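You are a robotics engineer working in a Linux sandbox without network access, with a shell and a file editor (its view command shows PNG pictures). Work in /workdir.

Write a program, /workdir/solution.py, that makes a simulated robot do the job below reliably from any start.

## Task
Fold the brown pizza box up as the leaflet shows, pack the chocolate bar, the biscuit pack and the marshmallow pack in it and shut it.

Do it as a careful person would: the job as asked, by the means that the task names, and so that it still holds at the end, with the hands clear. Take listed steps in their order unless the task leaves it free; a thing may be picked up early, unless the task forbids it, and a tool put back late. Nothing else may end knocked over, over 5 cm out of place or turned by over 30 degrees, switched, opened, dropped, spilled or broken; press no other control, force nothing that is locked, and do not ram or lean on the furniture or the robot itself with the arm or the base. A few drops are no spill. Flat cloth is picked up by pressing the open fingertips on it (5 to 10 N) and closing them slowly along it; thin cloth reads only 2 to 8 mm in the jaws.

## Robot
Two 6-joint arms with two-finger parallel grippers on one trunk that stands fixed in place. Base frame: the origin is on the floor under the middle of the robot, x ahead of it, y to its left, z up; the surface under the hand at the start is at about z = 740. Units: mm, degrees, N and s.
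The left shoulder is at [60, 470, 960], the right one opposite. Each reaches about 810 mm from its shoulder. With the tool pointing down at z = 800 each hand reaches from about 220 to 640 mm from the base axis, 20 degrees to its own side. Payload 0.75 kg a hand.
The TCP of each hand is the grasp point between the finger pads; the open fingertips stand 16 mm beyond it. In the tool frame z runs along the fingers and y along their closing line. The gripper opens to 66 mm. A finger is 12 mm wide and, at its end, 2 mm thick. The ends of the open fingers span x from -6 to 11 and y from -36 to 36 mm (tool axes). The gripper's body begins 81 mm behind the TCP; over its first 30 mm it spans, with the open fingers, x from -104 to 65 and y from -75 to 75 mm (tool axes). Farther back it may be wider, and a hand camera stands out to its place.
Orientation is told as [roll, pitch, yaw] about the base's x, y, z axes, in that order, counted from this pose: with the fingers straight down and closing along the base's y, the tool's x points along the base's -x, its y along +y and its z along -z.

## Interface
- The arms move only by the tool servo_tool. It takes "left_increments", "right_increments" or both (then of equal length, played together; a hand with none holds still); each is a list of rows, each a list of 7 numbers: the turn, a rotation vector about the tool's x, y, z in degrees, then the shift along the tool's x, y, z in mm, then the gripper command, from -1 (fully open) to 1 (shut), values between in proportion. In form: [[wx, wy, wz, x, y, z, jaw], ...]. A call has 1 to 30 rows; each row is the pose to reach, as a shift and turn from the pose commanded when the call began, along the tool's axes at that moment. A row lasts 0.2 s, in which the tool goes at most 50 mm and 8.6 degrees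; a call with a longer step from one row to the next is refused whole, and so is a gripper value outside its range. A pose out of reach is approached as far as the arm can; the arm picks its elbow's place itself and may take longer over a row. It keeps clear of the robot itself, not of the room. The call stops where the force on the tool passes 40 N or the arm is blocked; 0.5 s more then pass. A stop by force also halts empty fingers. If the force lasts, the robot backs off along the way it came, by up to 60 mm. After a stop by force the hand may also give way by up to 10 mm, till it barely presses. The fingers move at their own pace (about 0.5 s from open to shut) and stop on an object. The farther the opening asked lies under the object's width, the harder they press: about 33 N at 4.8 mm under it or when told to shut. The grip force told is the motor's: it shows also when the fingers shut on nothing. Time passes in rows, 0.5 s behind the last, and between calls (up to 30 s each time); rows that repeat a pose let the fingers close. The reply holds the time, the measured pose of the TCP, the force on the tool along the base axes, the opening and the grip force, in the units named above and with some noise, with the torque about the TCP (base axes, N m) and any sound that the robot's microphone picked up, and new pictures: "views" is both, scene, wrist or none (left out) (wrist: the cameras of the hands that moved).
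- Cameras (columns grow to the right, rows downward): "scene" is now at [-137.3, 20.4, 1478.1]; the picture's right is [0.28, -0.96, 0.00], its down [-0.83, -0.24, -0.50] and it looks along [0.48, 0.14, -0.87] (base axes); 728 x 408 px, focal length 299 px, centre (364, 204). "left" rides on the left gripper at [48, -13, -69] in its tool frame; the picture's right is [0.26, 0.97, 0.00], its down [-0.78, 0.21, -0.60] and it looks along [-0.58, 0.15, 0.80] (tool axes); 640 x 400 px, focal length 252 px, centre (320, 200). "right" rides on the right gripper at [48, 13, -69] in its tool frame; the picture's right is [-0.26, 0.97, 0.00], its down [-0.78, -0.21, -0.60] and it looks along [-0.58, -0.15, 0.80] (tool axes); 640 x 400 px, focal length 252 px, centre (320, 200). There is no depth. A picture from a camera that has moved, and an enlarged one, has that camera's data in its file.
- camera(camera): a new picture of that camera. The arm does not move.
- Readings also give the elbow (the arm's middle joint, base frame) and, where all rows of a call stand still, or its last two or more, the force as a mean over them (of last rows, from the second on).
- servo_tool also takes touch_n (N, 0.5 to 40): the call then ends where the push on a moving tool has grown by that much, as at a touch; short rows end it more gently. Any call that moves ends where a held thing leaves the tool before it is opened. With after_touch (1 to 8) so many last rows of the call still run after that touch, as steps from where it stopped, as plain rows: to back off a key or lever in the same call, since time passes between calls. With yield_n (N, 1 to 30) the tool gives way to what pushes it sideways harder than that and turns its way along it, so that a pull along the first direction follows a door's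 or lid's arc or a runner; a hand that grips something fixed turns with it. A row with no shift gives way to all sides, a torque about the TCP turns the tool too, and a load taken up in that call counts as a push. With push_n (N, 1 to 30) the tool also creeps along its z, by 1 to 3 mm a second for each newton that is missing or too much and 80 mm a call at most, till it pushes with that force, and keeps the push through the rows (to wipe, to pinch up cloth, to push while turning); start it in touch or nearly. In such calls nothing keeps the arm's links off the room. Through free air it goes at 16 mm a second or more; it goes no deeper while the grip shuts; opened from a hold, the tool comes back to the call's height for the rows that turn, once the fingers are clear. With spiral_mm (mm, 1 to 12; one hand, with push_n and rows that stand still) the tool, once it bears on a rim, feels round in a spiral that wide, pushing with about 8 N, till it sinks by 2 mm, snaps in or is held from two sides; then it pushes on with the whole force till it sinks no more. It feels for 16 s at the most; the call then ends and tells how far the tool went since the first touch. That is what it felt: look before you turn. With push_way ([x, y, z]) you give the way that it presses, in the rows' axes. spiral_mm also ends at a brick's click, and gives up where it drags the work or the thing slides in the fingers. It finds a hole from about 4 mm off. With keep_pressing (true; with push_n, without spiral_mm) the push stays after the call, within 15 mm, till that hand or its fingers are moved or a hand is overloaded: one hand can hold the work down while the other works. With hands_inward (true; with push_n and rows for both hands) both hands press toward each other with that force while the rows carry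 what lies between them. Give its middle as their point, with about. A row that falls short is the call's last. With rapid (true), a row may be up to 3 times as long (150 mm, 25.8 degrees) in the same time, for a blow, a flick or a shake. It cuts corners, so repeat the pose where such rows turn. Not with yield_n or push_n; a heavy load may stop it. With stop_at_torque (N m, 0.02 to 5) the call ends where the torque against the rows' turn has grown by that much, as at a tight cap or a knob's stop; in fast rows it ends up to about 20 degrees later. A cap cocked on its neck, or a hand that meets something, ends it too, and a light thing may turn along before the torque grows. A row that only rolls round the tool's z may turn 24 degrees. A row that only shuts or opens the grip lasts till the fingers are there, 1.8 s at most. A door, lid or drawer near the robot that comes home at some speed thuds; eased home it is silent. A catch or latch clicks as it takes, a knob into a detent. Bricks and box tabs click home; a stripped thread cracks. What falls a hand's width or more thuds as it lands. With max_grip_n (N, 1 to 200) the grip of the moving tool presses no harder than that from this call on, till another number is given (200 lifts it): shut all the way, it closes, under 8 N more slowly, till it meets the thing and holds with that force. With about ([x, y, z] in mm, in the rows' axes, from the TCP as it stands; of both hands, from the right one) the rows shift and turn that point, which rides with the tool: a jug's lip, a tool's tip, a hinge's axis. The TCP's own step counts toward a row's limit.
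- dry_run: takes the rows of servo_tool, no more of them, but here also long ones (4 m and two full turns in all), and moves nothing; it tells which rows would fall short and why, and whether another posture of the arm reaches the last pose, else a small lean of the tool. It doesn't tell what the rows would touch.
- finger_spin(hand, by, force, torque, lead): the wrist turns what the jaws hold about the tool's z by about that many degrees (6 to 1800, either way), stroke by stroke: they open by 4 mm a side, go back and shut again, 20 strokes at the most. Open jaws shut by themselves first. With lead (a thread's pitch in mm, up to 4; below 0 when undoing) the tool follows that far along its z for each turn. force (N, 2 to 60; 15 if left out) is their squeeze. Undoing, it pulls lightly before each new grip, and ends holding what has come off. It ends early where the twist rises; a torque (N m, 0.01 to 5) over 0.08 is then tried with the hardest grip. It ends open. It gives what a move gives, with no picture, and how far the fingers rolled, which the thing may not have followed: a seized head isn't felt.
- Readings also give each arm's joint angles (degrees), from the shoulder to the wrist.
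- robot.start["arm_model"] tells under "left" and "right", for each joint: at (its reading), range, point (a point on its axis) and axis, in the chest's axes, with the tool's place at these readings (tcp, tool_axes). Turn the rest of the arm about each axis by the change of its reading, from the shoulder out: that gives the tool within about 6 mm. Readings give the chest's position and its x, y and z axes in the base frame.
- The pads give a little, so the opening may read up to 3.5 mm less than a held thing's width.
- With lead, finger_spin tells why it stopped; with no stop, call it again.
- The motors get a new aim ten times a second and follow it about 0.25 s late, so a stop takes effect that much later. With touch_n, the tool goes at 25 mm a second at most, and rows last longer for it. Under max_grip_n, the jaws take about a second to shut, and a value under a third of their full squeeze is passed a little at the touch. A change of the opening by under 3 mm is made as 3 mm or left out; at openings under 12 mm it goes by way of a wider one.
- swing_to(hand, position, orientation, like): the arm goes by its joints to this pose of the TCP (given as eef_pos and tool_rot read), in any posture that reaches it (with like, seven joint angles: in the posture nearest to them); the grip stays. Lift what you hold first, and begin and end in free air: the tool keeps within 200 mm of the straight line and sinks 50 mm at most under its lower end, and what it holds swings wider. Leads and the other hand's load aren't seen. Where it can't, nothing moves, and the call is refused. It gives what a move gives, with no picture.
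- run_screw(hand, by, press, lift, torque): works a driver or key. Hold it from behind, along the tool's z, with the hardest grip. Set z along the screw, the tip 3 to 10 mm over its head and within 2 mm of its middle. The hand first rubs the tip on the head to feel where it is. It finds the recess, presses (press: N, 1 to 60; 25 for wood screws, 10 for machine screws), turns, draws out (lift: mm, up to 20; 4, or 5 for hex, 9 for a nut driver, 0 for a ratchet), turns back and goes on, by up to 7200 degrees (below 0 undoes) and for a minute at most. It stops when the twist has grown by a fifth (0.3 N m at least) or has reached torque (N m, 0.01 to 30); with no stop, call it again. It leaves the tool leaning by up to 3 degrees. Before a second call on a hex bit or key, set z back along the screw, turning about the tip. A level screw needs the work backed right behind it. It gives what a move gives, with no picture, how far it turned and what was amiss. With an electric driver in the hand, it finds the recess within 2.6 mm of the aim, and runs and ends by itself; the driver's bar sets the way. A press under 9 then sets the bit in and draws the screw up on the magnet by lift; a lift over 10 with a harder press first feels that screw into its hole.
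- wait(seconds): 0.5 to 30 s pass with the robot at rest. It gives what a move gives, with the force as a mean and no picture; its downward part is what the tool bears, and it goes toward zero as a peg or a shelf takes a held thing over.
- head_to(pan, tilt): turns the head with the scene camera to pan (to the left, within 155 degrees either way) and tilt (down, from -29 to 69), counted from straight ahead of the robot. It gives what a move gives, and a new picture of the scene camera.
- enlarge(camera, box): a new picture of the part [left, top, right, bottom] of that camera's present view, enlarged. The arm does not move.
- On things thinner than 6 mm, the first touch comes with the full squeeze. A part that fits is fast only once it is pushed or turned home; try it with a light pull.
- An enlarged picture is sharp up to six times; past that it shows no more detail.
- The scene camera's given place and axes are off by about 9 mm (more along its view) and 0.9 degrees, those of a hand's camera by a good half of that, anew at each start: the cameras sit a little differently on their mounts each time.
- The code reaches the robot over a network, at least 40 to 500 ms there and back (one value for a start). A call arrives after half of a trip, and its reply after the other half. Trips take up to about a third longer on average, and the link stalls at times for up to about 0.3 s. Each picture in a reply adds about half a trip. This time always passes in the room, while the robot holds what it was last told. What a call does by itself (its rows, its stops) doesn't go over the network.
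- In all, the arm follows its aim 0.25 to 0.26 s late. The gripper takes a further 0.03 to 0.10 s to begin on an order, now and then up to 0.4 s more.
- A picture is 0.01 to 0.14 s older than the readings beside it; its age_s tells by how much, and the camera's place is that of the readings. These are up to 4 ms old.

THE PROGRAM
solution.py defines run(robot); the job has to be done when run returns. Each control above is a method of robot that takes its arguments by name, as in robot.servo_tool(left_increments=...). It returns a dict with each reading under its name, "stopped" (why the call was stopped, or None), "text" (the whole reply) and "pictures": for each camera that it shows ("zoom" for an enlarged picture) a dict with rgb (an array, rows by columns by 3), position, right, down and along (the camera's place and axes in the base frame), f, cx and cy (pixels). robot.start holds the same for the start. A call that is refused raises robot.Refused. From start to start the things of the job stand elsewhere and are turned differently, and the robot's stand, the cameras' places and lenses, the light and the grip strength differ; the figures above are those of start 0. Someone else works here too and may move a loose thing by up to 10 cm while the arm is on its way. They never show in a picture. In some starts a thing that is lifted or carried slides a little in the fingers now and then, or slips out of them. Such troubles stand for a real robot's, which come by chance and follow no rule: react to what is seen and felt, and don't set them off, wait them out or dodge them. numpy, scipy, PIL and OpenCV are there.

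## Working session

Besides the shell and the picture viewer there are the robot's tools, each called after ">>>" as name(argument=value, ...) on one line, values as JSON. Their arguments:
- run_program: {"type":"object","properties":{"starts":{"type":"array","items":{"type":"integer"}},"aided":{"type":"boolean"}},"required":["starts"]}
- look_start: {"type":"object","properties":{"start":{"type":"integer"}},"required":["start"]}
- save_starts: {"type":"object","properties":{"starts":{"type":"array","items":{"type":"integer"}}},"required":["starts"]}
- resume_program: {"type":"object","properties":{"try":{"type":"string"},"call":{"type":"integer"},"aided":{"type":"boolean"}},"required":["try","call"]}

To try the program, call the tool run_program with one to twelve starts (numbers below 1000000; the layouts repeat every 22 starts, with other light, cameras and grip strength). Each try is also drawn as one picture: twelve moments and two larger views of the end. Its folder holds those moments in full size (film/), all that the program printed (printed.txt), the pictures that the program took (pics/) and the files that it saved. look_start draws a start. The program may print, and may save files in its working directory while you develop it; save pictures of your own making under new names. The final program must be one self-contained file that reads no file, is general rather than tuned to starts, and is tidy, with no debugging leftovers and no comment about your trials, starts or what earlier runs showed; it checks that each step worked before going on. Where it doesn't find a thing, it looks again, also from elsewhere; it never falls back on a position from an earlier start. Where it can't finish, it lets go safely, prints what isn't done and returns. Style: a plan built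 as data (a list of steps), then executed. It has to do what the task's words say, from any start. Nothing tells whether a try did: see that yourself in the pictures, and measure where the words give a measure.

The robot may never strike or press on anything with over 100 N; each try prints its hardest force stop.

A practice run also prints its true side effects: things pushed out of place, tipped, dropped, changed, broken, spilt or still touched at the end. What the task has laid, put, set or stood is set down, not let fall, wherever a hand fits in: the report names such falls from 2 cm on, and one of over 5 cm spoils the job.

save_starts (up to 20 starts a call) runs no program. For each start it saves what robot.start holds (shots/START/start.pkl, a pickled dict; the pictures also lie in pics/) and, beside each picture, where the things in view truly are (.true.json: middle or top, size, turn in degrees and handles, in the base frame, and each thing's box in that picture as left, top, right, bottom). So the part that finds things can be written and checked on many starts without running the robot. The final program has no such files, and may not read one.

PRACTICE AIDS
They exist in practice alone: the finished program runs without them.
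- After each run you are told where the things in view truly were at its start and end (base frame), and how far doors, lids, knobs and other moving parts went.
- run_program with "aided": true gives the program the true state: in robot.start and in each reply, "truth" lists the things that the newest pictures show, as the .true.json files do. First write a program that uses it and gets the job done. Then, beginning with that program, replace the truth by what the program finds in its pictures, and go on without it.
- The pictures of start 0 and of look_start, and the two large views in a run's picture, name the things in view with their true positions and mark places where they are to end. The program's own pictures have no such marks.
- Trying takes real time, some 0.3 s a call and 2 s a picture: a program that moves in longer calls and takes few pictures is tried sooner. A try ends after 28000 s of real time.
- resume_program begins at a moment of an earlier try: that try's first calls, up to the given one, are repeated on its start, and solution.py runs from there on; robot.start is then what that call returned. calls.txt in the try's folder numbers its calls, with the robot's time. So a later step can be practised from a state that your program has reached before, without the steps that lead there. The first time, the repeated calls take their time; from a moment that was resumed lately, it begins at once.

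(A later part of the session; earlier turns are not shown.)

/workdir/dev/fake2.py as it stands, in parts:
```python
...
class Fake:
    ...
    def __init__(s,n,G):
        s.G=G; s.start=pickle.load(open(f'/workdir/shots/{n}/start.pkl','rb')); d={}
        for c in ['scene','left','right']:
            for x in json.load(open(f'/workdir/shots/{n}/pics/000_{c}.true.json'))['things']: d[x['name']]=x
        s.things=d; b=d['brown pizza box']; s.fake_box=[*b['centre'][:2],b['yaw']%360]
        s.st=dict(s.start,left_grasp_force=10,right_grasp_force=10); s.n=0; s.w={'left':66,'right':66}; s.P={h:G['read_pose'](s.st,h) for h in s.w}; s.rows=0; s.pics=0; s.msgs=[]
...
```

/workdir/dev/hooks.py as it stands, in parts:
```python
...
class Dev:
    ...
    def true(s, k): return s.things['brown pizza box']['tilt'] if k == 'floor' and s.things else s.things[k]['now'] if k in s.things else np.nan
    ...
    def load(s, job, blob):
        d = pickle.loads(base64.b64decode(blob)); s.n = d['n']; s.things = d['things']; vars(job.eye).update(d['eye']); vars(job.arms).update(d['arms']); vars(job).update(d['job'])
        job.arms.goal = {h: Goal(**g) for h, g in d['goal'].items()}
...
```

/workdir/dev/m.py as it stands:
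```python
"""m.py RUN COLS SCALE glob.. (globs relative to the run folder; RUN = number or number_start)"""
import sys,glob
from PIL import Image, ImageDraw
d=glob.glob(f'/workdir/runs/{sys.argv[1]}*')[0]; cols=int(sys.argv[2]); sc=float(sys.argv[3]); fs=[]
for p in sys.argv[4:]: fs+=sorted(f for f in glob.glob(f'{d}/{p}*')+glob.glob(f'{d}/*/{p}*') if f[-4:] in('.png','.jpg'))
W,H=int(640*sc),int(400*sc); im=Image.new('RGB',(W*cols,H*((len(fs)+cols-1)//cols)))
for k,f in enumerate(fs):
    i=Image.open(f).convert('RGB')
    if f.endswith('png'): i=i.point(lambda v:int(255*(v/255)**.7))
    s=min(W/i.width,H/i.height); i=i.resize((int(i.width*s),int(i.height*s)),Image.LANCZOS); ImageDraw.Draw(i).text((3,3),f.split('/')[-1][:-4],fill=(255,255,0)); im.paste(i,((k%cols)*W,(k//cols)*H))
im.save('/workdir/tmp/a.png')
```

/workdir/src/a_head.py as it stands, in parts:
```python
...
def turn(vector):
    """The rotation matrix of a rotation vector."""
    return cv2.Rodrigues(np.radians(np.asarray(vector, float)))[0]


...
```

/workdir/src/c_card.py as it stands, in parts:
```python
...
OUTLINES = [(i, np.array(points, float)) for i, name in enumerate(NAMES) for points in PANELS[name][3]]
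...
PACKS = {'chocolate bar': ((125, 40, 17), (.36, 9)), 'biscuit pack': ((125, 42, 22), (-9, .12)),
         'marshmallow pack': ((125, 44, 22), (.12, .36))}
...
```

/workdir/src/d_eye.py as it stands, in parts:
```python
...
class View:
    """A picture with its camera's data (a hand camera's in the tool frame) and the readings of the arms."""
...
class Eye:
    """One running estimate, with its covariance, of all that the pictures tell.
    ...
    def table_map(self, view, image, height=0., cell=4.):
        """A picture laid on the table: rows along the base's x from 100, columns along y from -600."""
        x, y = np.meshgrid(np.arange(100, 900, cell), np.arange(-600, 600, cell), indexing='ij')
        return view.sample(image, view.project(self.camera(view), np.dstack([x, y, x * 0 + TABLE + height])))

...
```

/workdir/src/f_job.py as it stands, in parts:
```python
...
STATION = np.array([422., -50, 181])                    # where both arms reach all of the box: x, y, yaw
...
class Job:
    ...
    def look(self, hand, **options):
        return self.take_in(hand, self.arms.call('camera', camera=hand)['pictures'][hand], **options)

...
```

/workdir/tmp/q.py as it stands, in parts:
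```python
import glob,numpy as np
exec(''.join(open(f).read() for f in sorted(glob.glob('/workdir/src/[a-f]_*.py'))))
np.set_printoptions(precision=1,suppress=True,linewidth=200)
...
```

>>> resume_program(try="065_start14", call=428, aided=true)

```text
start 14: the program ran to its end; ended at 1149 s after 37 calls; force stops 0; side effects: none; picture: runs/067_start14/film.png
truly, at the start (base frame, mm): brown pizza box middle [388.0, -53.0, 741.0], turned -176.0 degrees; chocolate bar middle [351.0, 333.0, 748.0], turned -100.0 degrees; brown pizza box inside top [388.0, -54.0, 743.0], turned -176.0 degrees; biscuit pack middle [461.0, 275.0, 751.0], turned -115.0 degrees; marshmallow pack middle [577.0, 292.0, 751.0], turned 71.0 degrees; brown pizza box right side middle [271.0, -61.0, 741.0], turned to 0.0 degrees (shut 90.0, open 0.0); brown pizza box right back ear middle [280.0, -183.0, 741.0], turned to 0.0 degrees (shut 90.0, open 0.0); brown pizza box right front ear middle [262.0, 61.0, 741.0], turned to -0.0 degrees (shut 90.0, open 0.0); brown pizza box front wall middle [379.0, 69.0, 741.0], turned to -0.0 degrees (shut 90.0, open 0.0); brown pizza box back wall middle [397.0, -174.0, 741.0], turned to -0.0 degrees (shut 90.0, open 0.0); brown pizza box wall top middle [376.0, 98.0, 741.0], turned to -0.0 degrees (shut 90.0, open 0.0); brown pizza box inner wall middle [374.0, 127.0, 741.0], turned to 0.0 degrees (shut 90.0, open 0.0); brown pizza box left side middle [505.0, -44.0, 741.0], turned to 0.0 degrees (shut 90.0, open 0.0); brown pizza box right lid wing middle [299.0, -303.0, 741.0], turned to 0.0 degrees (shut 90.0, open 0.0); brown pizza box left back ear middle [514.0, -165.0, 741.0], turned to 0.0 degrees (shut 90.0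, open 0.0); brown pizza box left front ear middle [495.0, 78.0, 741.0], turned to -0.0 degrees (shut 90.0, open 0.0)
truly, at the end (base frame, mm): brown pizza box middle [426.0, -44.0, 741.0], turned 178.0 degrees; brown pizza box inside top [426.0, -46.0, 743.0], turned 178.0 degrees; brown pizza box back wall middle [423.0, -142.0, 767.0], turned to 87.7 degrees (shut 90.0, open 0.0); brown pizza box wall top middle [429.0, 49.0, 793.0], turned to 90.5 degrees (shut 90.0, open 0.0); brown pizza box front wall middle [429.0, 52.0, 767.0], turned to 89.5 degrees (shut 90.0, open 0.0); brown pizza box inner wall middle [429.0, 46.0, 767.0], turned to 90.0 degrees (shut 90.0, open 0.0); brown pizza box lid flap middle [429.0, 41.0, 765.0], turned to 83.9 degrees (shut 90.0, open 0.0); brown pizza box lid middle [426.0, -52.0, 789.0], turned to 94.4 degrees (shut 90.0, open 0.0); brown pizza box right lid wing middle [341.0, -46.0, 769.0], turned to 97.2 degrees (shut 90.0, open 0.0)
truly, parts that move: brown pizza box right side turns from 90 (shut) to 0 (open) degrees: 0 at the start, 0 to 89.5 on the way, 89.5 at the end; brown pizza box right back ear turns from 90 (shut) to 0 (open) degrees: 0 at the start, 0 to 89.7 on the way, 89.5 at the end; brown pizza box right front ear turns from 90 (shut) to 0 (open) degrees: -0 at the start, -0 to -0 on the way, -0 at the end; brown pizza box front wall turns from 90 (shut) to 0 (open) degrees: -0 at the start, -0 to 89.5 on the way, 89.5 at the end; brown pizza box back wall turns from 90 (shut) to 0 (open) degrees: -0 at the start, -0 to 90.5 on the way, 87.7 at the end; brown pizza box wall top turns from 90 (shut) to 0 (open) degrees: -0 at the start, -0 to 90.5 on the way, 90.5 at the end; brown pizza box inner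 wall turns from 90 (shut) to 0 (open) degrees: 0 at the start, 0 to 90 on the way, 90 at the end; brown pizza box left side turns from 90 (shut) to 0 (open) degrees: 0 at the start, 0 to 90.2 on the way, 90.2 at the end
```

```bash
cd /workdir; ./L 067
```

```text
0 TEXT ['4.14 times; it has an f, cx and cy of its own']
429 == 7 swing
431 style (50, 1) [25.5 -1.1]
434 over r [-37 -6 113] [29 -7 112] F [3 4 1] w 66.0 g 0.1 back 90.5 lid 59.2 flap 52.2 rw 97.8 lw 96.7
436 swung box [426.5 -50.5 178. ] 0.89 [426.0, -45.0, 741.0] 178.0 0 lid 59~1/59 flap 54~1/52 rbe 84~0/84 rw 98~1/98 lw 98~0/97
436 ck7 box [426.5 -50.5 178. ] 0.89 [426.0, -45.0, 741.0] 178.0 0 lid 59~1/59 flap 54~1/52 rbe 84~0/84 rw 98~1/98 lw 98~0/97
436 == 8 tuck
438 above l [0 -67 180] [0 -90 157] F [5 -3 0] w 33.0 g 0.1 back 90.5 lid 59.5 flap 52.2 rw 97.8 lw 96.7
440 taken l [-2 -63 152] [-2 -86 128] F [1 0 1] w 33.0 g 0.1 back 90.3 lid 62.5 flap 57.2 rw 97.8 lw 96.7
443 backed r [-35 110 36] [31 109 36] F [2 2 1] w 66.0 g 0.0 back 90.1 lid 62.6 flap 57.2 rw 97.8 lw 96.7
443 box [426.3 -50.6 177.9] 0.85 [425.0, -45.0, 741.0] 178.0 0 lid 62~1/63 flap 54~1/57 rbe 84~0/90 rw 98~1/98 lbe 87~0/90 lw 98~0/97
445 guided -2.2 l [-4 -59 119] [-3 -82 95] F [2 -6 1] w 33.3 g 1.3 back 87.8 lid 75.0 flap 86.8 rw 97.8 lw 96.7
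445 r [-36 109 37] [30 109 37] F [-1 3 -2] w 66.0 g 0.1
445 miss [-3.4 -0.1 6.1]
447 guided -2.2 l [-5 -61 106] [-5 -84 83] F [-3 -2 1] w 33.1 g 1.4 back 86.7 lid 79.8 flap 87.2 rw 97.8 lw 96.7
447 r [-37 110 37] [29 110 37] F [0 3 -2] w 66.0 g 0.0
447 miss [-5.4 0.2 6.1]
449 guided -2.2 l [-5 -62 94] [-5 -86 71] F [0 -3 0] w 33.1 g 0.9 back 86.7 lid 80.3 flap 91.0 rw 97.8 lw 96.7
449 r [-37 110 37] [29 110 37] F [-1 3 -2] w 66.0 g 0.1
449 miss [-5.1 -0.3 6.3]
451 guided -2.2 l [-5 -62 85] [-5 -85 61] F [-2 -3 1] w 33.3 g 1.3 back 86.8 lid 83.0 flap 93.6 rw 97.8 lw 96.7
451 r [-37 110 37] [29 110 37] F [0 4 -1] w 66.0 g 0.1
451 miss [-5.4 0.4 6.6]
453 rolled l [-7 -62 84] [-7 -116 62] F [-1 1 0] w 58.0 g 0.0 back 86.8 lid 83.7 flap 91.4 rw 97.8 lw 96.7
458 pressed l [-5 -65 48] [-5 -120 27] F [0 0 9] w 58.8 g 2.3 back 87.7 lid 94.4 flap 83.9 rw 97.2 lw 96.3
460 off l [-8 -64 122] [-7 -118 102] F [0 0 -3] w 58.0 g 0.1 back 87.7 lid 94.4 flap 83.9 rw 97.2 lw 96.3
463 box [426.7 -49.8 177.7] 0.95 [426.0, -44.0, 741.0] 178.0 0 back 89~0/88 lid 90~8/94 flap 90~3/84 rbe 84~0/90 rw 98~1/97 lbe 87~0/90 lw 98~0/96
465 ck8 box [426.6 -49.8 177.7] 0.95 [426.0, -44.0, 741.0] 178.0 0 back 89~0/88 lid 90~9/94 flap 90~3/84 rbe 84~0/90 rw 98~1/97 lbe 87~0/90 lw 98~0/96
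```

```bash
cd /workdir && ls runs/067*/pics | grep png | tr '\n' ' '; python3 dev/m.py 067 4 0.6 '51*_left' '52*_left' '53*_zoom'
```

```text
496_zoom.png 497_scene.png 504_zoom.png 506_left.png 508_left.png 510_zoom.png 513_left.png 515_left.png 517_left.png 519_left.png 521_left.png 527_left.png 529_left.png 532_zoom.png 534_zoom.png 
```

View /workdir/tmp/a.png

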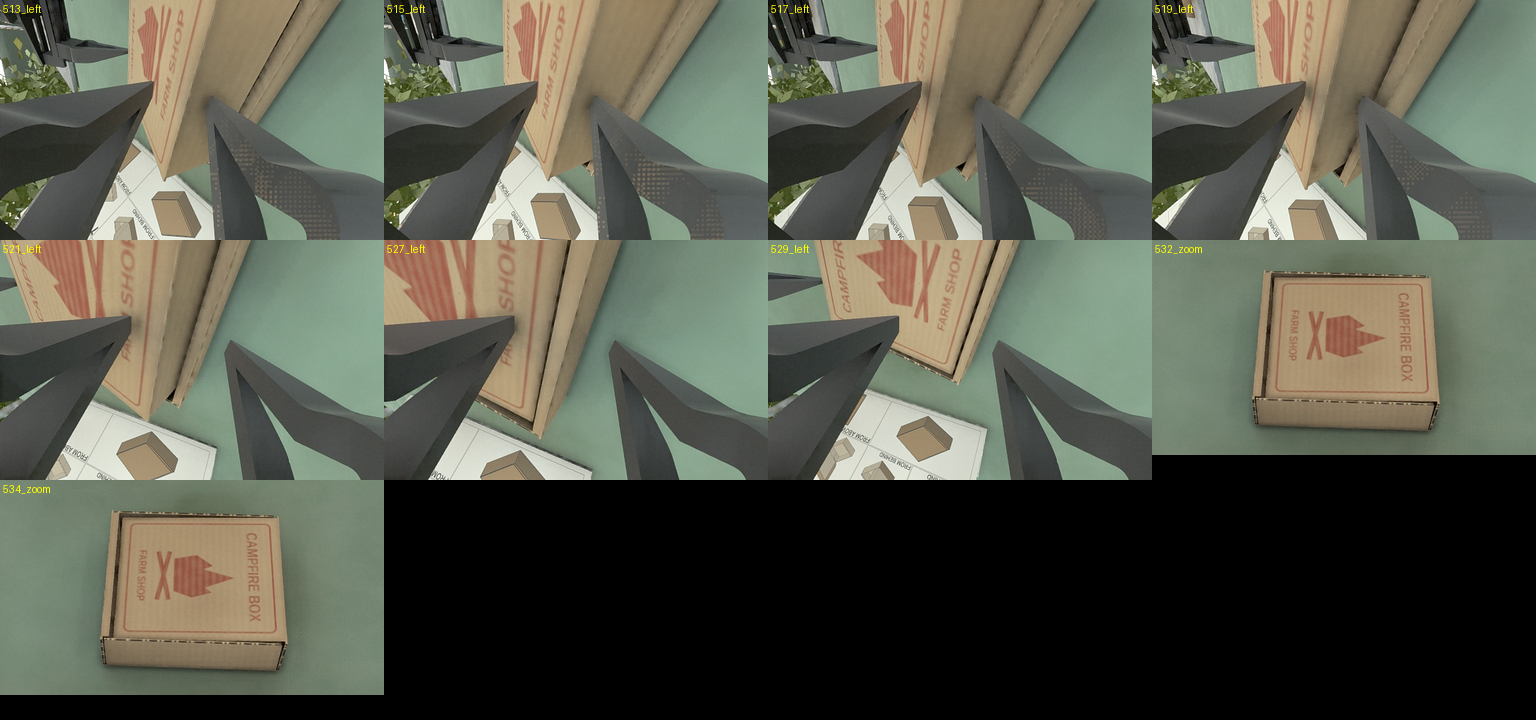

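View /workdir/runs/067_start14/film.png

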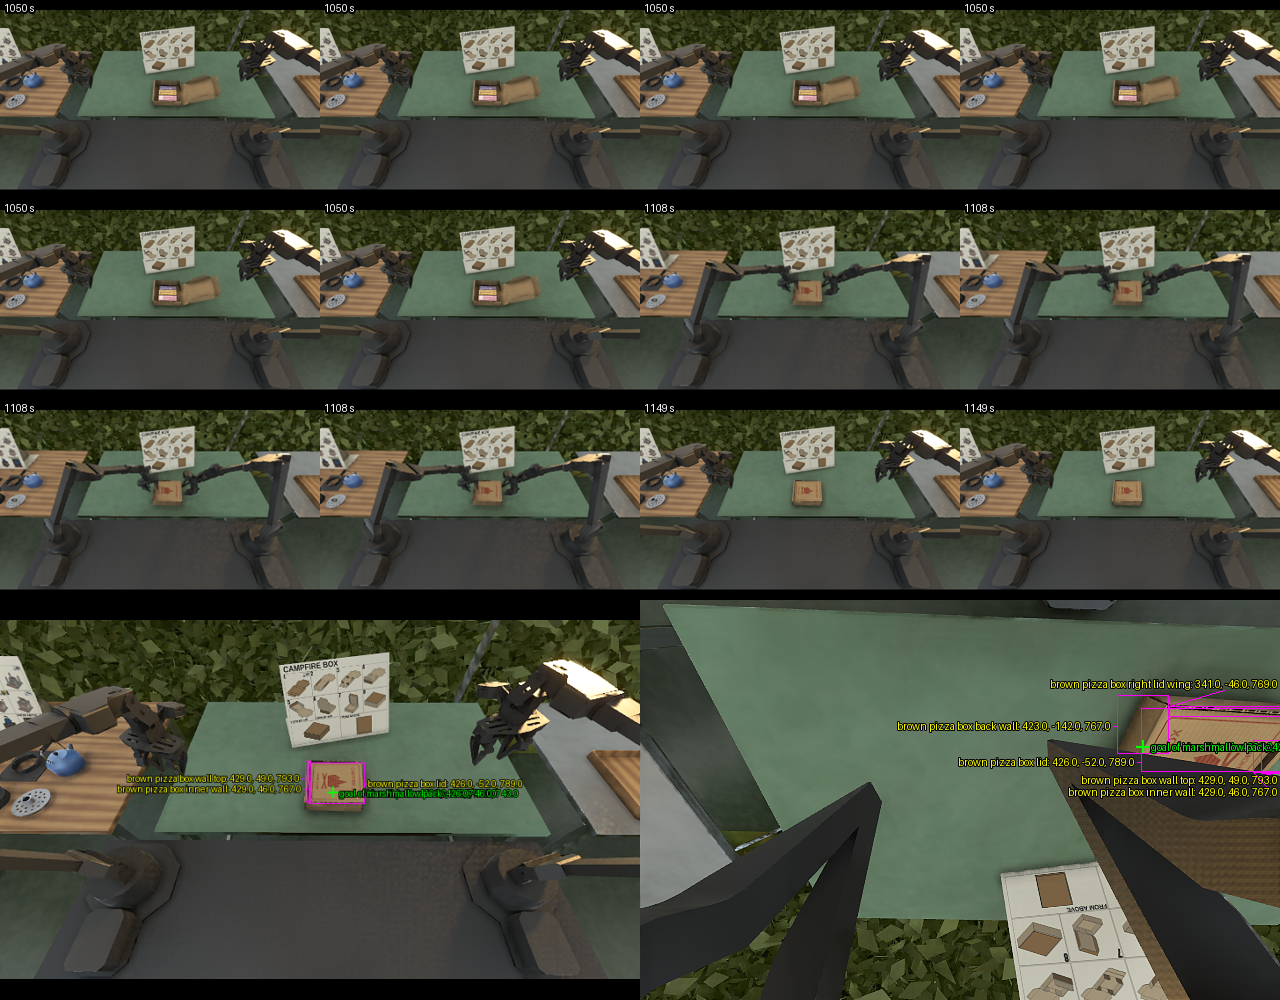

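```bash
cd /workdir
cp -r src tmp/src_v2; cat > tmp/lay.py <<'E'
import glob,json,pickle,numpy as np,cv2
exec(''.join(open(f).read() for f in sorted(glob.glob('/workdir/src/[a-f]_*.py'))))
tiles=[]
for n in range(22):
    d={}
    for c in ['scene','left','right']:
        for x in json.load(open(f'/workdir/shots/{n}/pics/000_{c}.true.json'))['things']: d[x['name']]=x
    st=pickle.load(open(f'/workdir/shots/{n}/start.pkl','rb')); v=View('scene',st['pictures']['scene'],st); e=Eye()
    im=np.uint8(255*(e.table_map(v,v.rgb.astype(np.float32),0,4.)/255)**.7).copy()
    def px(P): return np.int32(np.c_[(P[:,1]+600)/4,(P[:,0]-100)/4])
    for _,pts in OUTLINES:
        cv2.polylines(im,[px(pts@turn(Z*STATION[2])[:2,:2].T+STATION[:2])],True,(255,0,255),1)
    im=im[::-1,::-1].copy(); cv2.putText(im,str(n),(2,14),0,.5,(255,255,0),1); tiles.append(im)
    b=d['brown pizza box']; print(n,np.int32(b['centre'][:2]),int(b['yaw']%360),*[f"{k[0]}{np.int32(d[k]['centre'][:2])}{int(d[k]['yaw']%180)}" for k in PACKS],[k for k in d if 'box' not in k and k not in PACKS])
tiles+=[tiles[0]*0]*2
cv2.imwrite('/workdir/tmp/a.png',np.vstack([np.hstack(tiles[i:i+6]) for i in range(0,24,6)])[:,:,::-1])
E
python3 tmp/lay.py
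```

```text
0 [374 -32] 157 c[315 269]124 b[423 298]111 m[528 350]77 []
1 [362 -20] 183 c[323 336]59 b[520 216]3 m[592 326]46 []
2 [416 -28] 167 c[250 296]106 b[335 285]78 m[497 266]111 []
3 [472 -42] 180 c[362 315]119 b[511 312]88 m[621 256]51 []
4 [418 -15] 182 c[315 324]135 b[441 355]83 m[556 320]75 []
5 [372 -40] 157 c[275 259]72 b[449 408]99 m[431 251]173 []
6 [389  -4] 165 c[344 293]112 b[452 337]95 m[551 293]95 []
7 [466 -68] 181 c[562 355]2 b[369 295]0 m[568 227]166 []
8 [ 353 -161] 155 c[606 248]9 b[466  71]145 m[650 111]70 []
9 [386  -4] 172 c[321 344]24 b[450 285]92 m[565 338]79 []
10 [385 -90] 203 c[308 230]177 b[371 362]27 m[451 258]176 []
11 [438 -28] 166 c[262 233]106 b[394 261]70 m[570 267]161 []
12 [370 -39] 187 c[311 282]112 b[531 270]97 m[622 261]76 []
13 [470 -28] 198 c[381 236]3 b[485 260]88 m[606 256]144 []
14 [388 -53] 184 c[351 333]80 b[461 275]65 m[577 292]71 []
15 [450 -85] 195 c[369 263]92 b[543 279]73 m[685 267]78 []
16 [392 -30] 186 c[338 309]94 b[448 266]98 m[586 280]36 []
17 [379 -68] 191 c[324 289]125 b[474 273]67 m[650 206]102 []
18 [403 -93] 165 c[339 286]55 b[578 252]89 m[480 368]14 []
19 [412 -27] 146 c[323 265]82 b[432 344]132 m[599 239]146 []
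20 [461   6] 160 c[343 273]101 b[470 279]45 m[623 298]15 []
21 [443 -88] 201 c[395 243]85 b[465 300]93 m[670 276]84 []
```

View /workdir/tmp/a.png

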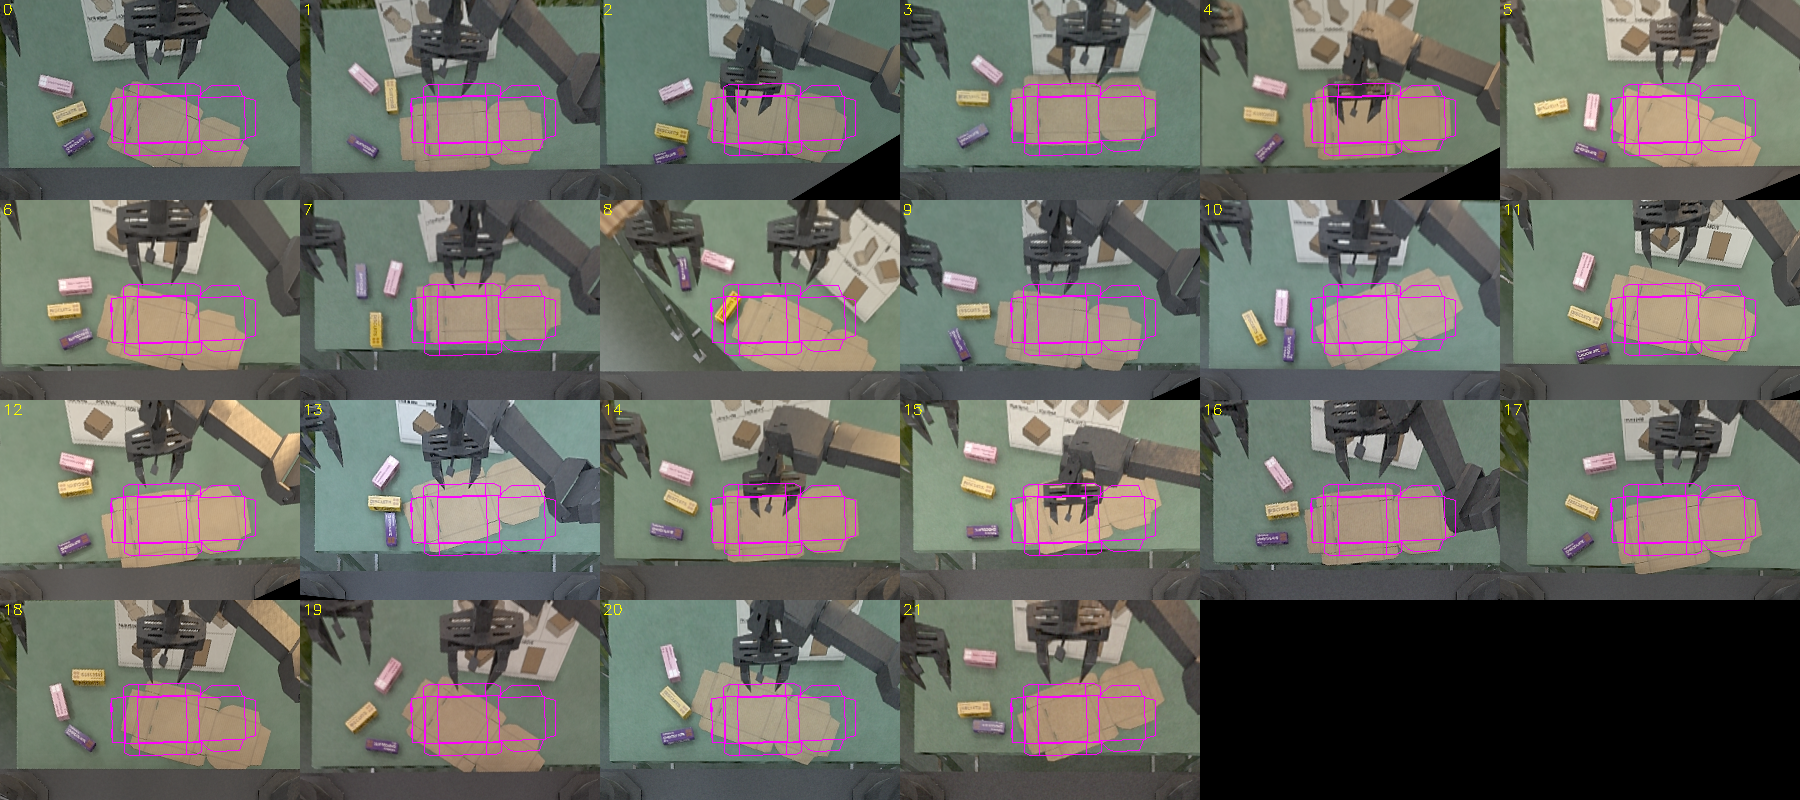

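```bash
cd /workdir && ./L 051 150 | sed -n 1,48p; ./L 054 170; ./L 057 170; ./L 065 150 | sed -n 1,50p
```

```text
10 == 2 near
11 rest 0 r [149 38 21] [83 38 21] F [0 0 2] w 66.0 g 0.0 rs 0.0
17 seat -1.8 -46 r [150 42 -2] [84 39 0] F [-2 -4 19] w 66.0 g 0.3 rs 0.0
18 closed 61.1 r [145 42 -2] [85 40 0] F [-2 0 25] w 60.1 g 8.6 rs 0.1
20 rolled 46.0 r [121 40 27] [87 40 1] F [1 2 18] w 43.3 g 0.2 rs 8.4
21 rest 8 r [144 31 26] [78 32 26] F [-3 -3 -3] w 66.0 g 0.0 rs 8.4
25 seat 0.0 -47 r [150 39 0] [84 36 0] F [-5 -5 23] w 66.0 g 0.0 rs 8.4
26 closed 60.7 r [144 40 0] [86 38 0] F [-3 -3 19] w 58.1 g 11.6 rs 8.6
28 rolled 52.0 r [131 40 32] [90 38 1] F [9 6 24] w 51.2 g 10.6 rs 48.7
29 rest 22 r [148 34 25] [82 33 25] F [-3 -3 -3] w 66.0 g 0.0 rs 21.7
30 pinched r [95 32 45] [89 32 45] F [2 2 1] w 5.9 g 20.3 rs 65.4
32 bent 130 r [62 37 31] [61 37 30] F [4 3 2] w 2.0 g 32.0 rs 127.9
34 bent 162 r [55 37 23] [50 37 19] F [8 8 26] w 5.6 g 10.1 rs 144.6
35 excess 7.3 r [55 37 23] [50 37 19] F [8 8 26] w 5.6 g 10.1 rs 145.2
37 excess 4.5 r [53 37 20] [48 37 16] F [3 6 27] w 5.6 g 10.4 rs 148.8
39 excess 2.3 r [51 37 18] [46 37 14] F [1 2 27] w 6.2 g 10.1 rs 152.4
41 excess -1.4 r [50 37 14] [44 37 9] F [-4 -2 23] w 7.2 g 11.1 rs 159.1
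43 held r [49 37 12] [43 38 7] F [-3 -3 22] w 7.5 g 10.9 rs 161.8 rfe -76.4 lfe 0.1
45 bent 125 r [68 35 33] [66 35 31] F [-4 -3 0] w 2.5 g 7.7 rs 124.9
47 bent 96 r [89 34 39] [87 34 39] F [-2 -2 -1] w 1.8 g 31.7 rs 97.0
50 ck2 box [389. -58.5 183.6] 0.96 [386.0, -55.0, 742.0] 184.0 0 rs 96~0/96 rfe -42~0/-42 rbe -43~0/-43 ls 1~0/1
50 == 3 far
51 rest 1 r [-151 31 28] [-85 30 29] F [-1 0 2] w 65.8 g 0.0 ls 1.2
57 seat -1.8 -31 r [-147 35 -1] [-81 35 1] F [-8 -7 20] w 65.3 g 0.1 ls 1.2
58 closed 61.0 r [-143 35 -1] [-81 35 1] F [-10 -7 19] w 61.6 g 8.5 ls 1.8
60 rolled 47.0 r [-119 38 31] [-82 37 3] F [0 0 12] w 46.1 g 0.0 ls 12.3
61 rest 12 r [-156 30 22] [-91 31 22] F [7 5 0] w 65.5 g 0.1 ls 12.3
63 seat 0.0 -30 r [-147 37 1] [-82 36 1] F [-7 -6 19] w 65.0 g 0.1 ls 12.3
64 closed 60.1 r [-142 37 1] [-82 36 1] F [-8 -5 19] w 59.7 g 12.3 ls 12.7
66 rolled 56.0 r [-122 40 32] [-84 40 3] F [0 0 13] w 47.5 g 10.1 ls 48.6
67 rest 20 r [-157 29 21] [-91 30 22] F [7 5 1] w 66.0 g 0.0 ls 20.5
68 pinched r [-92 36 38] [-90 36 38] F [-8 -5 -1] w 2.0 g 32.1 ls 86.5
70 bent 130 r [-64 37 29] [-62 37 28] F [-1 -1 1] w 2.0 g 31.9 ls 128.0
72 bent 162 r [-59 37 22] [-56 37 20] F [0 2 22] w 4.0 g 10.8 ls 141.0
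73 excess 6.9 r [-59 37 22] [-56 37 20] F [0 2 22] w 4.0 g 10.8 ls 141.4
75 excess 5.0 r [-57 38 20] [-53 38 17] F [-2 -2 22] w 4.9 g 10.9 ls 145.0
77 excess 3.5 r [-56 37 19] [-51 37 15] F [-3 -1 22] w 5.9 g 11.3 ls 148.0
79 excess 2.7 r [-56 37 18] [-51 37 14] F [-4 -1 25] w 6.4 g 10.6 ls 149.6
81 excess 1.8 r [-55 38 17] [-49 38 13] F [-5 -4 26] w 7.0 g 10.8 ls 151.5
83 excess -0.6 r [-53 37 15] [-47 37 10] F [-5 -4 27] w 8.3 g 11.4 ls 156.2
85 held r [-52 37 11] [-44 38 5] F [-4 -2 27] w 10.1 g 10.7 ls 162.4 rfe -42.1 lfe -78.2
87 bent 125 r [-66 36 29] [-64 36 28] F [0 0 0] w 2.5 g 6.6 ls 125.1
89 bent 96 r [-87 36 40] [-85 36 40] F [0 1 0] w 1.8 g 31.8 ls 94.0
92 ck3 box [369.3 -67.5 181.4] 0.9 [367.0, -64.0, 742.0] 182.0 0 rs 96~0/96 rfe -42~0/-42 rbe -42~0/-42 ls 94~0/94 lfe -43~0/-43 lbe -43~0/-43
92 == 4 front ears
92 hold [0. -0.6 -0.8] [0. -0.8 0.6] 23.591026073256884
96 hold r [35 53 -1] [-31 52 0] F [-2 -5 21] w 65.7 g 0.1
99 STOP stopped in row 17 (right hand): the force on the tool passed its limit at 40 N (the readings are from after the stop); t
145 == 0 fix
148 drag r [-32 30 2] [33 30 2] F [-2 -2 9] w 65.7 g 0.1
149 dragged [41.2 14.6 -1.7] [-9.1 2.4 0.2] [-3.1 0.4 9.9]
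152 dragged box [397.5 -53. 181.4] 0.95 [396.0, -49.0, 742.0] 182.0 0 rs 86~0/86 rfe -42~0/-42 rbe 84~0/84 ls 85~0/85 lfe 84~0/84 lbe 87~0/87
155 drag r [-31 31 2] [34 31 2] F [1 1 10] w 65.8 g 0.5
156 dragged [10.5 -2. -0.4] [-8.5 2.3 0.1] [-6.3 -3.1 14.9]
159 dragged box [398. -53.3 181.4] 0.95 [397.0, -50.0, 742.0] 182.0 0 rs 86~0/86 rfe -42~0/-42 rbe 84~0/84 ls 85~0/85 lfe 84~0/84 lbe 87~0/87
162 drag r [-32 32 2] [34 32 2] F [3 2 9] w 65.7 g 0.9
163 dragged [10. -1.7 -0.4] [-7.2 3.1 0.3] [-8.2 -5.6 14.2]
166 dragged box [399.6 -52.7 181.3] 0.94 [398.0, -49.0, 742.0] 182.0 0 rs 86~0/86 rfe -42~0/-42 rbe 84~0/84 ls 85~0/85 lfe 84~0/84 lbe 87~0/87
168 steady r [94 26 29] [92 26 30] F [-1 -3 4] w 1.8 g 31.8 rs 85.9
172 half l [106 -84 32] [50 -84 33] F [2 -5 1] w 55.8 g 0.1 rfe 118.3 rs 86.3
174 full l [93 -62 32] [65 -62 32] F [3 -6 1] w 27.2 g 0.2 rfe 151.2 rs 86.5
178 left l [107 -128 103] [65 -128 103] F [0 1 -2] w 42.4 g 0.0 rfe 84.2 rs 91.6
181 steady l [-91 -25 32] [-90 -25 32] F [-3 3 7] w 1.8 g 31.8 ls 91.1
184 ck0 box [400.1 -57.2 180.7] 0.94 [398.0, -54.0, 742.0] 181.0 0 rs 92~0/92 rfe 84~0/84 rbe 84~0/84 ls 92~0/92 lfe 84~0/84 lbe 87~0/87
184 == 1 front
184 hold [0. -0.6 -0.8] [0. -0.8 0.6] 44.36954808052351
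189 hold r [35 126 0] [-31 126 0] F [-4 -5 22] w 65.7 g 0.0
190 rest 0 l [-1 -143 21] [-1 -208 21] F [0 0 2] w 65.7 g 0.1 inner 0.0
195 seat -2.3 -36 l [3 -143 2] [2 -209 0] F [-4 4 20] w 65.7 g 0.1 inner 0.0
196 closed 59.2 l [3 -144 2] [3 -206 0] F [-1 2 22] w 62.8 g 9.3 inner 0.0
198 rolled 49.0 l [3 -145 4] [4 -187 36] F [9 -12 25] w 53.6 g 9.5 inner 32.1
199 rest 10 l [0 -143 23] [0 -208 22] F [-3 5 -3] w 65.7 g 0.0 inner 10.4
202 seat 0.0 -35 l [0 -144 2] [2 -210 1] F [-2 3 20] w 65.8 g 0.3 inner 10.4
203 closed 58.6 l [0 -145 2] [3 -200 1] F [-5 4 19] w 55.2 g 12.0 inner 10.5
204 STOP stopped in row 18 (left hand): the held thing left the tool; the commanded pose is now the measured one
206 rolled 56.0 l [-3 -153 6] [-4 -185 29] F [1 -8 20] w 39.6 g 0.0 inner 21.5
207 rest 22 l [2 -143 25] [3 -208 24] F [-3 5 -2] w 65.7 g 0.0 inner 21.5
208 pinched l [-1 -152 43] [-1 -154 43] F [2 -5 2] w 2.0 g 32.3 inner 70.6
209 up l [0 -82 95] [0 -84 95] F [5 -11 1] w 2.0 g 31.7 front 90.5 rim -1.7 inner 17.5 rfe 90.0 rs 89.2
210 left l [2 -50 135] [2 -98 135] F [4 -6 1] w 47.8 g 0.0 front 48.6 rim 0.3 inner 35.5 rfe 86.4 rs 89.2
210 ck1 box [399.9 -57.7 180.4] 0.91 [399.0, -56.0, 742.0] 180.0 0 front 50~8/49 inner 32~8/36 rs 92~0/89 rfe 84~0/86 rbe 84~0/84 ls 92~0/89 lfe 84~0/86 lbe 87~0/87
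210 == 2 inner
212 over l [4 -64 26] [4 -98 27] F [2 -3 2] w 33.5 g 1.0 front 88.1 rim 9.7 inner 131.0 rfe 89.5 rs 89.4 lfe 89.5 ls 89.4
213 w 36 l [4 -60 10] [3 -97 10] F [3 -3 1] w 36.8 g 5.4 front 84.3 rim 6.1 inner 123.9 rfe 89.2 rs 89.5 lfe 89.2 ls 89.5
214 w 26 l [4 -61 10] [4 -97 10] F [-6 11 5] w 36.0 g 29.7 front 84.4 rim 3.5 inner 126.4 rfe 89.2 rs 89.5 lfe 89.2 ls 89.5
215 w 17 l [5 -61 10] [5 -97 10] F [-9 17 2] w 36.1 g 30.0 front 84.3 rim 3.2 inner 126.4 rfe 89.2 rs 89.5 lfe 89.2 ls 89.5
216 w 0 l [7 -62 10] [7 -98 10] F [-8 15 0] w 36.3 g 30.8 front 84.3 rim 3.1 inner 126.5 rfe 89.2 rs 89.6 lfe 89.2 ls 89.6
217 push 14 l [8 -62 10] [8 -98 10] F [-10 18 6] w 36.1 g 30.1 front 84.3 rim 3.1 inner 126.6 rfe 89.2 rs 89.6 lfe 89.2 ls 89.6
218 push 24 l [8 -62 10] [7 -98 9] F [-10 18 9] w 36.0 g 29.5 front 84.6 rim 3.1 inner 127.3 rfe 89.3 rs 89.7 lfe 89.3 ls 89.7
219 push 34 l [9 -64 6] [8 -98 5] F [-8 15 13] w 34.5 g 31.1 front 86.3 rim 3.1 inner 131.0 rfe 89.4 rs 89.9 lfe 89.4 ls 89.9
221 STOP stopped in row 6 (left hand): the force on the tool passed its limit at 40 N (the readings are from after the stop); the
221 line 1091, in run line 1026, in roll_inner line 542, in move <run_path>.Stopped: a move was stopped: stopped in row 6 (left hand): the force on the tool passed its li
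221 exc l [21 -71 33] [21 -106 35] F [1 -2 -3] w 34.7 g 27.7
221 exc r [44 116 1] [-22 114 2] F [1 1 6] w 65.7 g 0.1
211 == 2 inner
213 over l [-55 -65 36] [-54 -99 13] F [-2 2 3] w 41.0 g 1.8 front 85.0 rim 11.3 inner 121.7 rfe 86.4 rs 89.2 lfe 89.3 ls 89.4
214 shut l [-53 -87 20] [-53 -95 20] F [0 0 -1] w 8.1 g 31.7 front 90.6 rim 57.7 inner 121.7 rfe 86.4 rs 89.2 lfe 90.0 ls 90.2
220 top r [64 -92 56] [64 -92 56] F [0 0 10] w 0.0 g 23.9 front 90.4 rim 51.4 inner 121.5 rfe 89.9 rs 90.2 lfe 89.9 ls 90.2
223 top r [64 -90 54] [64 -90 54] F [-2 -4 19] w 0.0 g 24.0 front 90.5 rim 68.6 inner 106.5 rfe 90.0 rs 90.2 lfe 90.0 ls 90.2
225 top r [64 -90 54] [64 -90 54] F [-3 -5 28] w 0.0 g 23.5 front 90.4 rim 68.8 inner 106.3 rfe 90.0 rs 90.2 lfe 90.0 ls 90.2
228 top r [64 -90 54] [64 -90 54] F [-3 -4 35] w 0.0 g 23.5 front 90.1 rim 69.5 inner 105.7 rfe 89.7 rs 90.2 lfe 89.7 ls 90.2
229 w 0 l [-53 -89 18] [-53 -97 18] F [-1 2 2] w 8.2 g 31.8 front 90.4 rim 70.2 inner 109.9 rfe 89.7 rs 90.2 lfe 89.9 ls 90.2
229 r [64 -90 54] [64 -90 54] F [-1 -2 34] w 0.0 g 24.0
230 HEARD ['heard: click, click']
230 w 12.5 l [-53 -87 18] [-53 -99 18] F [0 0 0] w 12.2 g 0.1 front 90.5 rim 89.2 inner 91.2 rfe 89.7 rs 90.2 lfe 90.1 ls 90.2
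230 r [64 -89 52] [64 -89 52] F [-4 -4 29] w 0.0 g 23.8
231 w 0 l [-53 -89 18] [-53 -98 18] F [2 -3 0] w 8.5 g 31.8 front 90.4 rim 90.1 inner 90.5 rfe 89.7 rs 90.2 lfe 89.9 ls 90.2
231 r [64 -89 52] [64 -89 52] F [-2 -3 32] w 0.0 g 23.4
232 w 12.5 l [-53 -87 18] [-53 -100 18] F [0 0 0] w 12.3 g 0.0 front 90.5 rim 91.8 inner 88.7 rfe 89.7 rs 90.2 lfe 90.1 ls 90.2
232 r [64 -89 52] [64 -89 52] F [-2 -3 32] w 0.0 g 24.5
236 ck2 box [398.7 -57.6 180. ] 0.89 [397.0, -53.0, 742.0] 180.0 0 front 89~0/89 rim 91~0/91 inner 88~0/88 rs 90~0/90 rfe 90~0/90 rbe 84~0/84 ls 90~0/90 lfe 90~0/90 lbe 8
0 TEXT ['4.04 times; it has an f, cx and cy of its own']
347 == 2 near wing
350 drag r [-32 31 2] [34 31 1] F [0 -1 11] w 65.7 g 0.1
351 dragged [34.1 9.3 4.4] [9.5 -3.3 -0. ] [-8.2 -5.9 14. ]
352 dragged [34.1 9.3 4.4] [4.7 -4.5 -0. ] [-9.6 -4.2 14.4]
353 dragged [34.1 9.3 4.4] [2.4 -3.5 -0. ] [-9.6 -3.1 13.3]
356 dragged box [419. -45.2 178.5] 0.92 [418.0, -40.0, 742.0] 179.0 0 inner 88~0/89 back 3~1/2 lid -4~1/-2 flap 54~1/52 rbe 84~0/84 lbe 87~0/87 lw 99~
356 base [0. -0.1 -1. ] [0. -1. 0.1]
358 glanced box [419.1 -45.2 178.6] 0.88 [418.0, -40.0, 742.0] 179.0 0 inner 88~0/89 back 2~1/2 lid -2~1/-2 flap 54~1/52 rbe 84~0/84 lbe 87~0/87 lw 99
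363 seat -1.7 -32 r [143 273 -1] [77 273 2] F [0 0 19] w 65.8 g 0.0 rw 0.9
364 closed 52.8 r [130 274 0] [78 273 2] F [0 0 15] w 52.4 g 9.0 rw 0.9
365 rolled 47.0 49.5 r [117 272 31] [80 272 3] F [8 2 19] w 46.5 g 7.5 rw 48.0
367 pried box [418.6 -44.7 178.9] 0.89 [418.0, -40.0, 742.0] 179.0 0 inner 88~0/89 back 1~1/2 lid -1~1/-1 flap 54~1/52 rbe 84~0/84 rw 20~1/20 lbe 87~0
368 pinched r [88 271 33] [86 271 33] F [1 0 0] w 2.0 g 32.7 rw 87.2
370 bent 130 r [69 270 24] [67 270 23] F [6 1 3] w 1.8 g 32.1 rw 130.0
372 bent 166 r [59 270 9] [52 270 3] F [3 0 22] w 9.0 g 10.5 rw 164.8
373 excess -1.9 r [59 270 9] [52 270 3] F [3 0 22] w 9.0 g 10.5 rw 164.8
375 held r [59 270 9] [52 270 3] F [5 1 16] w 9.1 g 11.2 rw 164.7
377 bent 125 r [70 271 25] [68 271 23] F [-4 -1 1] w 2.5 g 8.6 rw 126.8
379 bent 104 r [80 272 30] [78 272 30] F [-1 0 -1] w 1.8 g 31.5 rw 104.5
382 ck2 box [419.5 -45.1 178.7] 0.91 [419.0, -40.0, 742.0] 179.0 0 inner 88~0/89 back 1~1/1 lid -1~1/-1 flap 54~1/52 rbe 84~0/84 rw 96~4/98 lbe 87~0/8
382 == 3 lift
382 hold [0. 0.5 -0.9] [0. 0.9 0.5] 16.403676928655273
385 hold l [-57 -1 2] [8 -2 2] F [0 1 18] w 65.5 g 0.1
385 base [0. -0.8 -0.6] [0. -0.6 0.8] [0.5, 0.5, np.float64(0.9)]
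385 [[3, -50, 121, 73, 53, 34], [19, -67, 117, 45, 44, 81], [35, -67, 102, 12, 55, 126], [47, -58, 82, -3, 79, 147], [56, -36, 49, -12, 108, 155]]
388 wing r [85 246 27] [83 246 26] F [-1 0 1] w 2.2 g 13.8 rw 98.7 back 1.2 lid -1.3
391 up r [83 70 143] [81 71 143] F [6 10 -4] w 2.2 g 13.7 rw 99.6 back 84.8 lid 0.8
392 left r [89 176 150] [59 179 146] F [0 -1 -3] w 30.3 g 0.0 rw 97.9 back 27.5 lid -1.7
395 ck3 box [418.9 -45.8 178.3] 0.9 [418.0, -41.0, 742.0] 179.0 0 inner 88~0/89 back 26~1/27 lid -1~1/-2 flap 54~0/52 rbe 84~0/84 rw 98~1/98 lbe 87~0/
395 == 4 choc
396 pack chocolate bar [354.9 329.4 78.7] 0.69 [351. 333. -100.]
396 grasp (35, 180, -1) 1.08
397 near [352.8 328.9 79.7] 0.77
399 gripped l [55 -369 3] [94 -375 2] F [1 0 1] w 39.8 g 6.7
401 above l [-55 0 105] [-15 -1 105] F [7 -6 0] w 39.8 g 6.6
403 down l [-59 6 11] [-19 5 11] F [1 -2 0] w 39.8 g 7.0
406 packed [458. -46. -91.] [458.0, -46.0, 751.0] 0
406 ck4 box [419.3 -45.7 178.2] 0.9 [419.0, -40.0, 741.0] 179.0 0 inner 88~0/89 back 26~1/27 lid -1~1/-2 flap 54~0/52 rbe 84~0/84 rw 98~1/98 lbe 87~0/
406 == 5 bisc
407 pack biscuit pack [465.4 270.7 65.3] 0.9 [461. 275. -115.]
407 grasp (35, 180, -1) 0.85
408 near [462.7 270.8 64.6] 1.0
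410 gripped l [-54 -309 9] [-16 -325 9] F [2 -1 3] w 41.2 g 4.7
412 above l [3 2 105] [44 2 105] F [5 -5 0] w 41.2 g 4.4
414 down l [-25 7 17] [16 7 16] F [4 -4 4] w 41.1 g 3.5
417 packed [424. -47. -92.] [424.0, -47.0, 754.0] 0
417 ck5 box [425. -48.8 177.8] 0.92 [424.0, -43.0, 741.0] 178.0 0 back 26~1/27 lid -1~1/-2 flap 54~0/52 rbe 84~0/84 rw 98~1/98 lbe 87~0/87 lw 99~0/97
417 == 6 marsh
418 pack marshmallow pack [580. 286. 70.6] 0.71 [577. 292. 71.]
```

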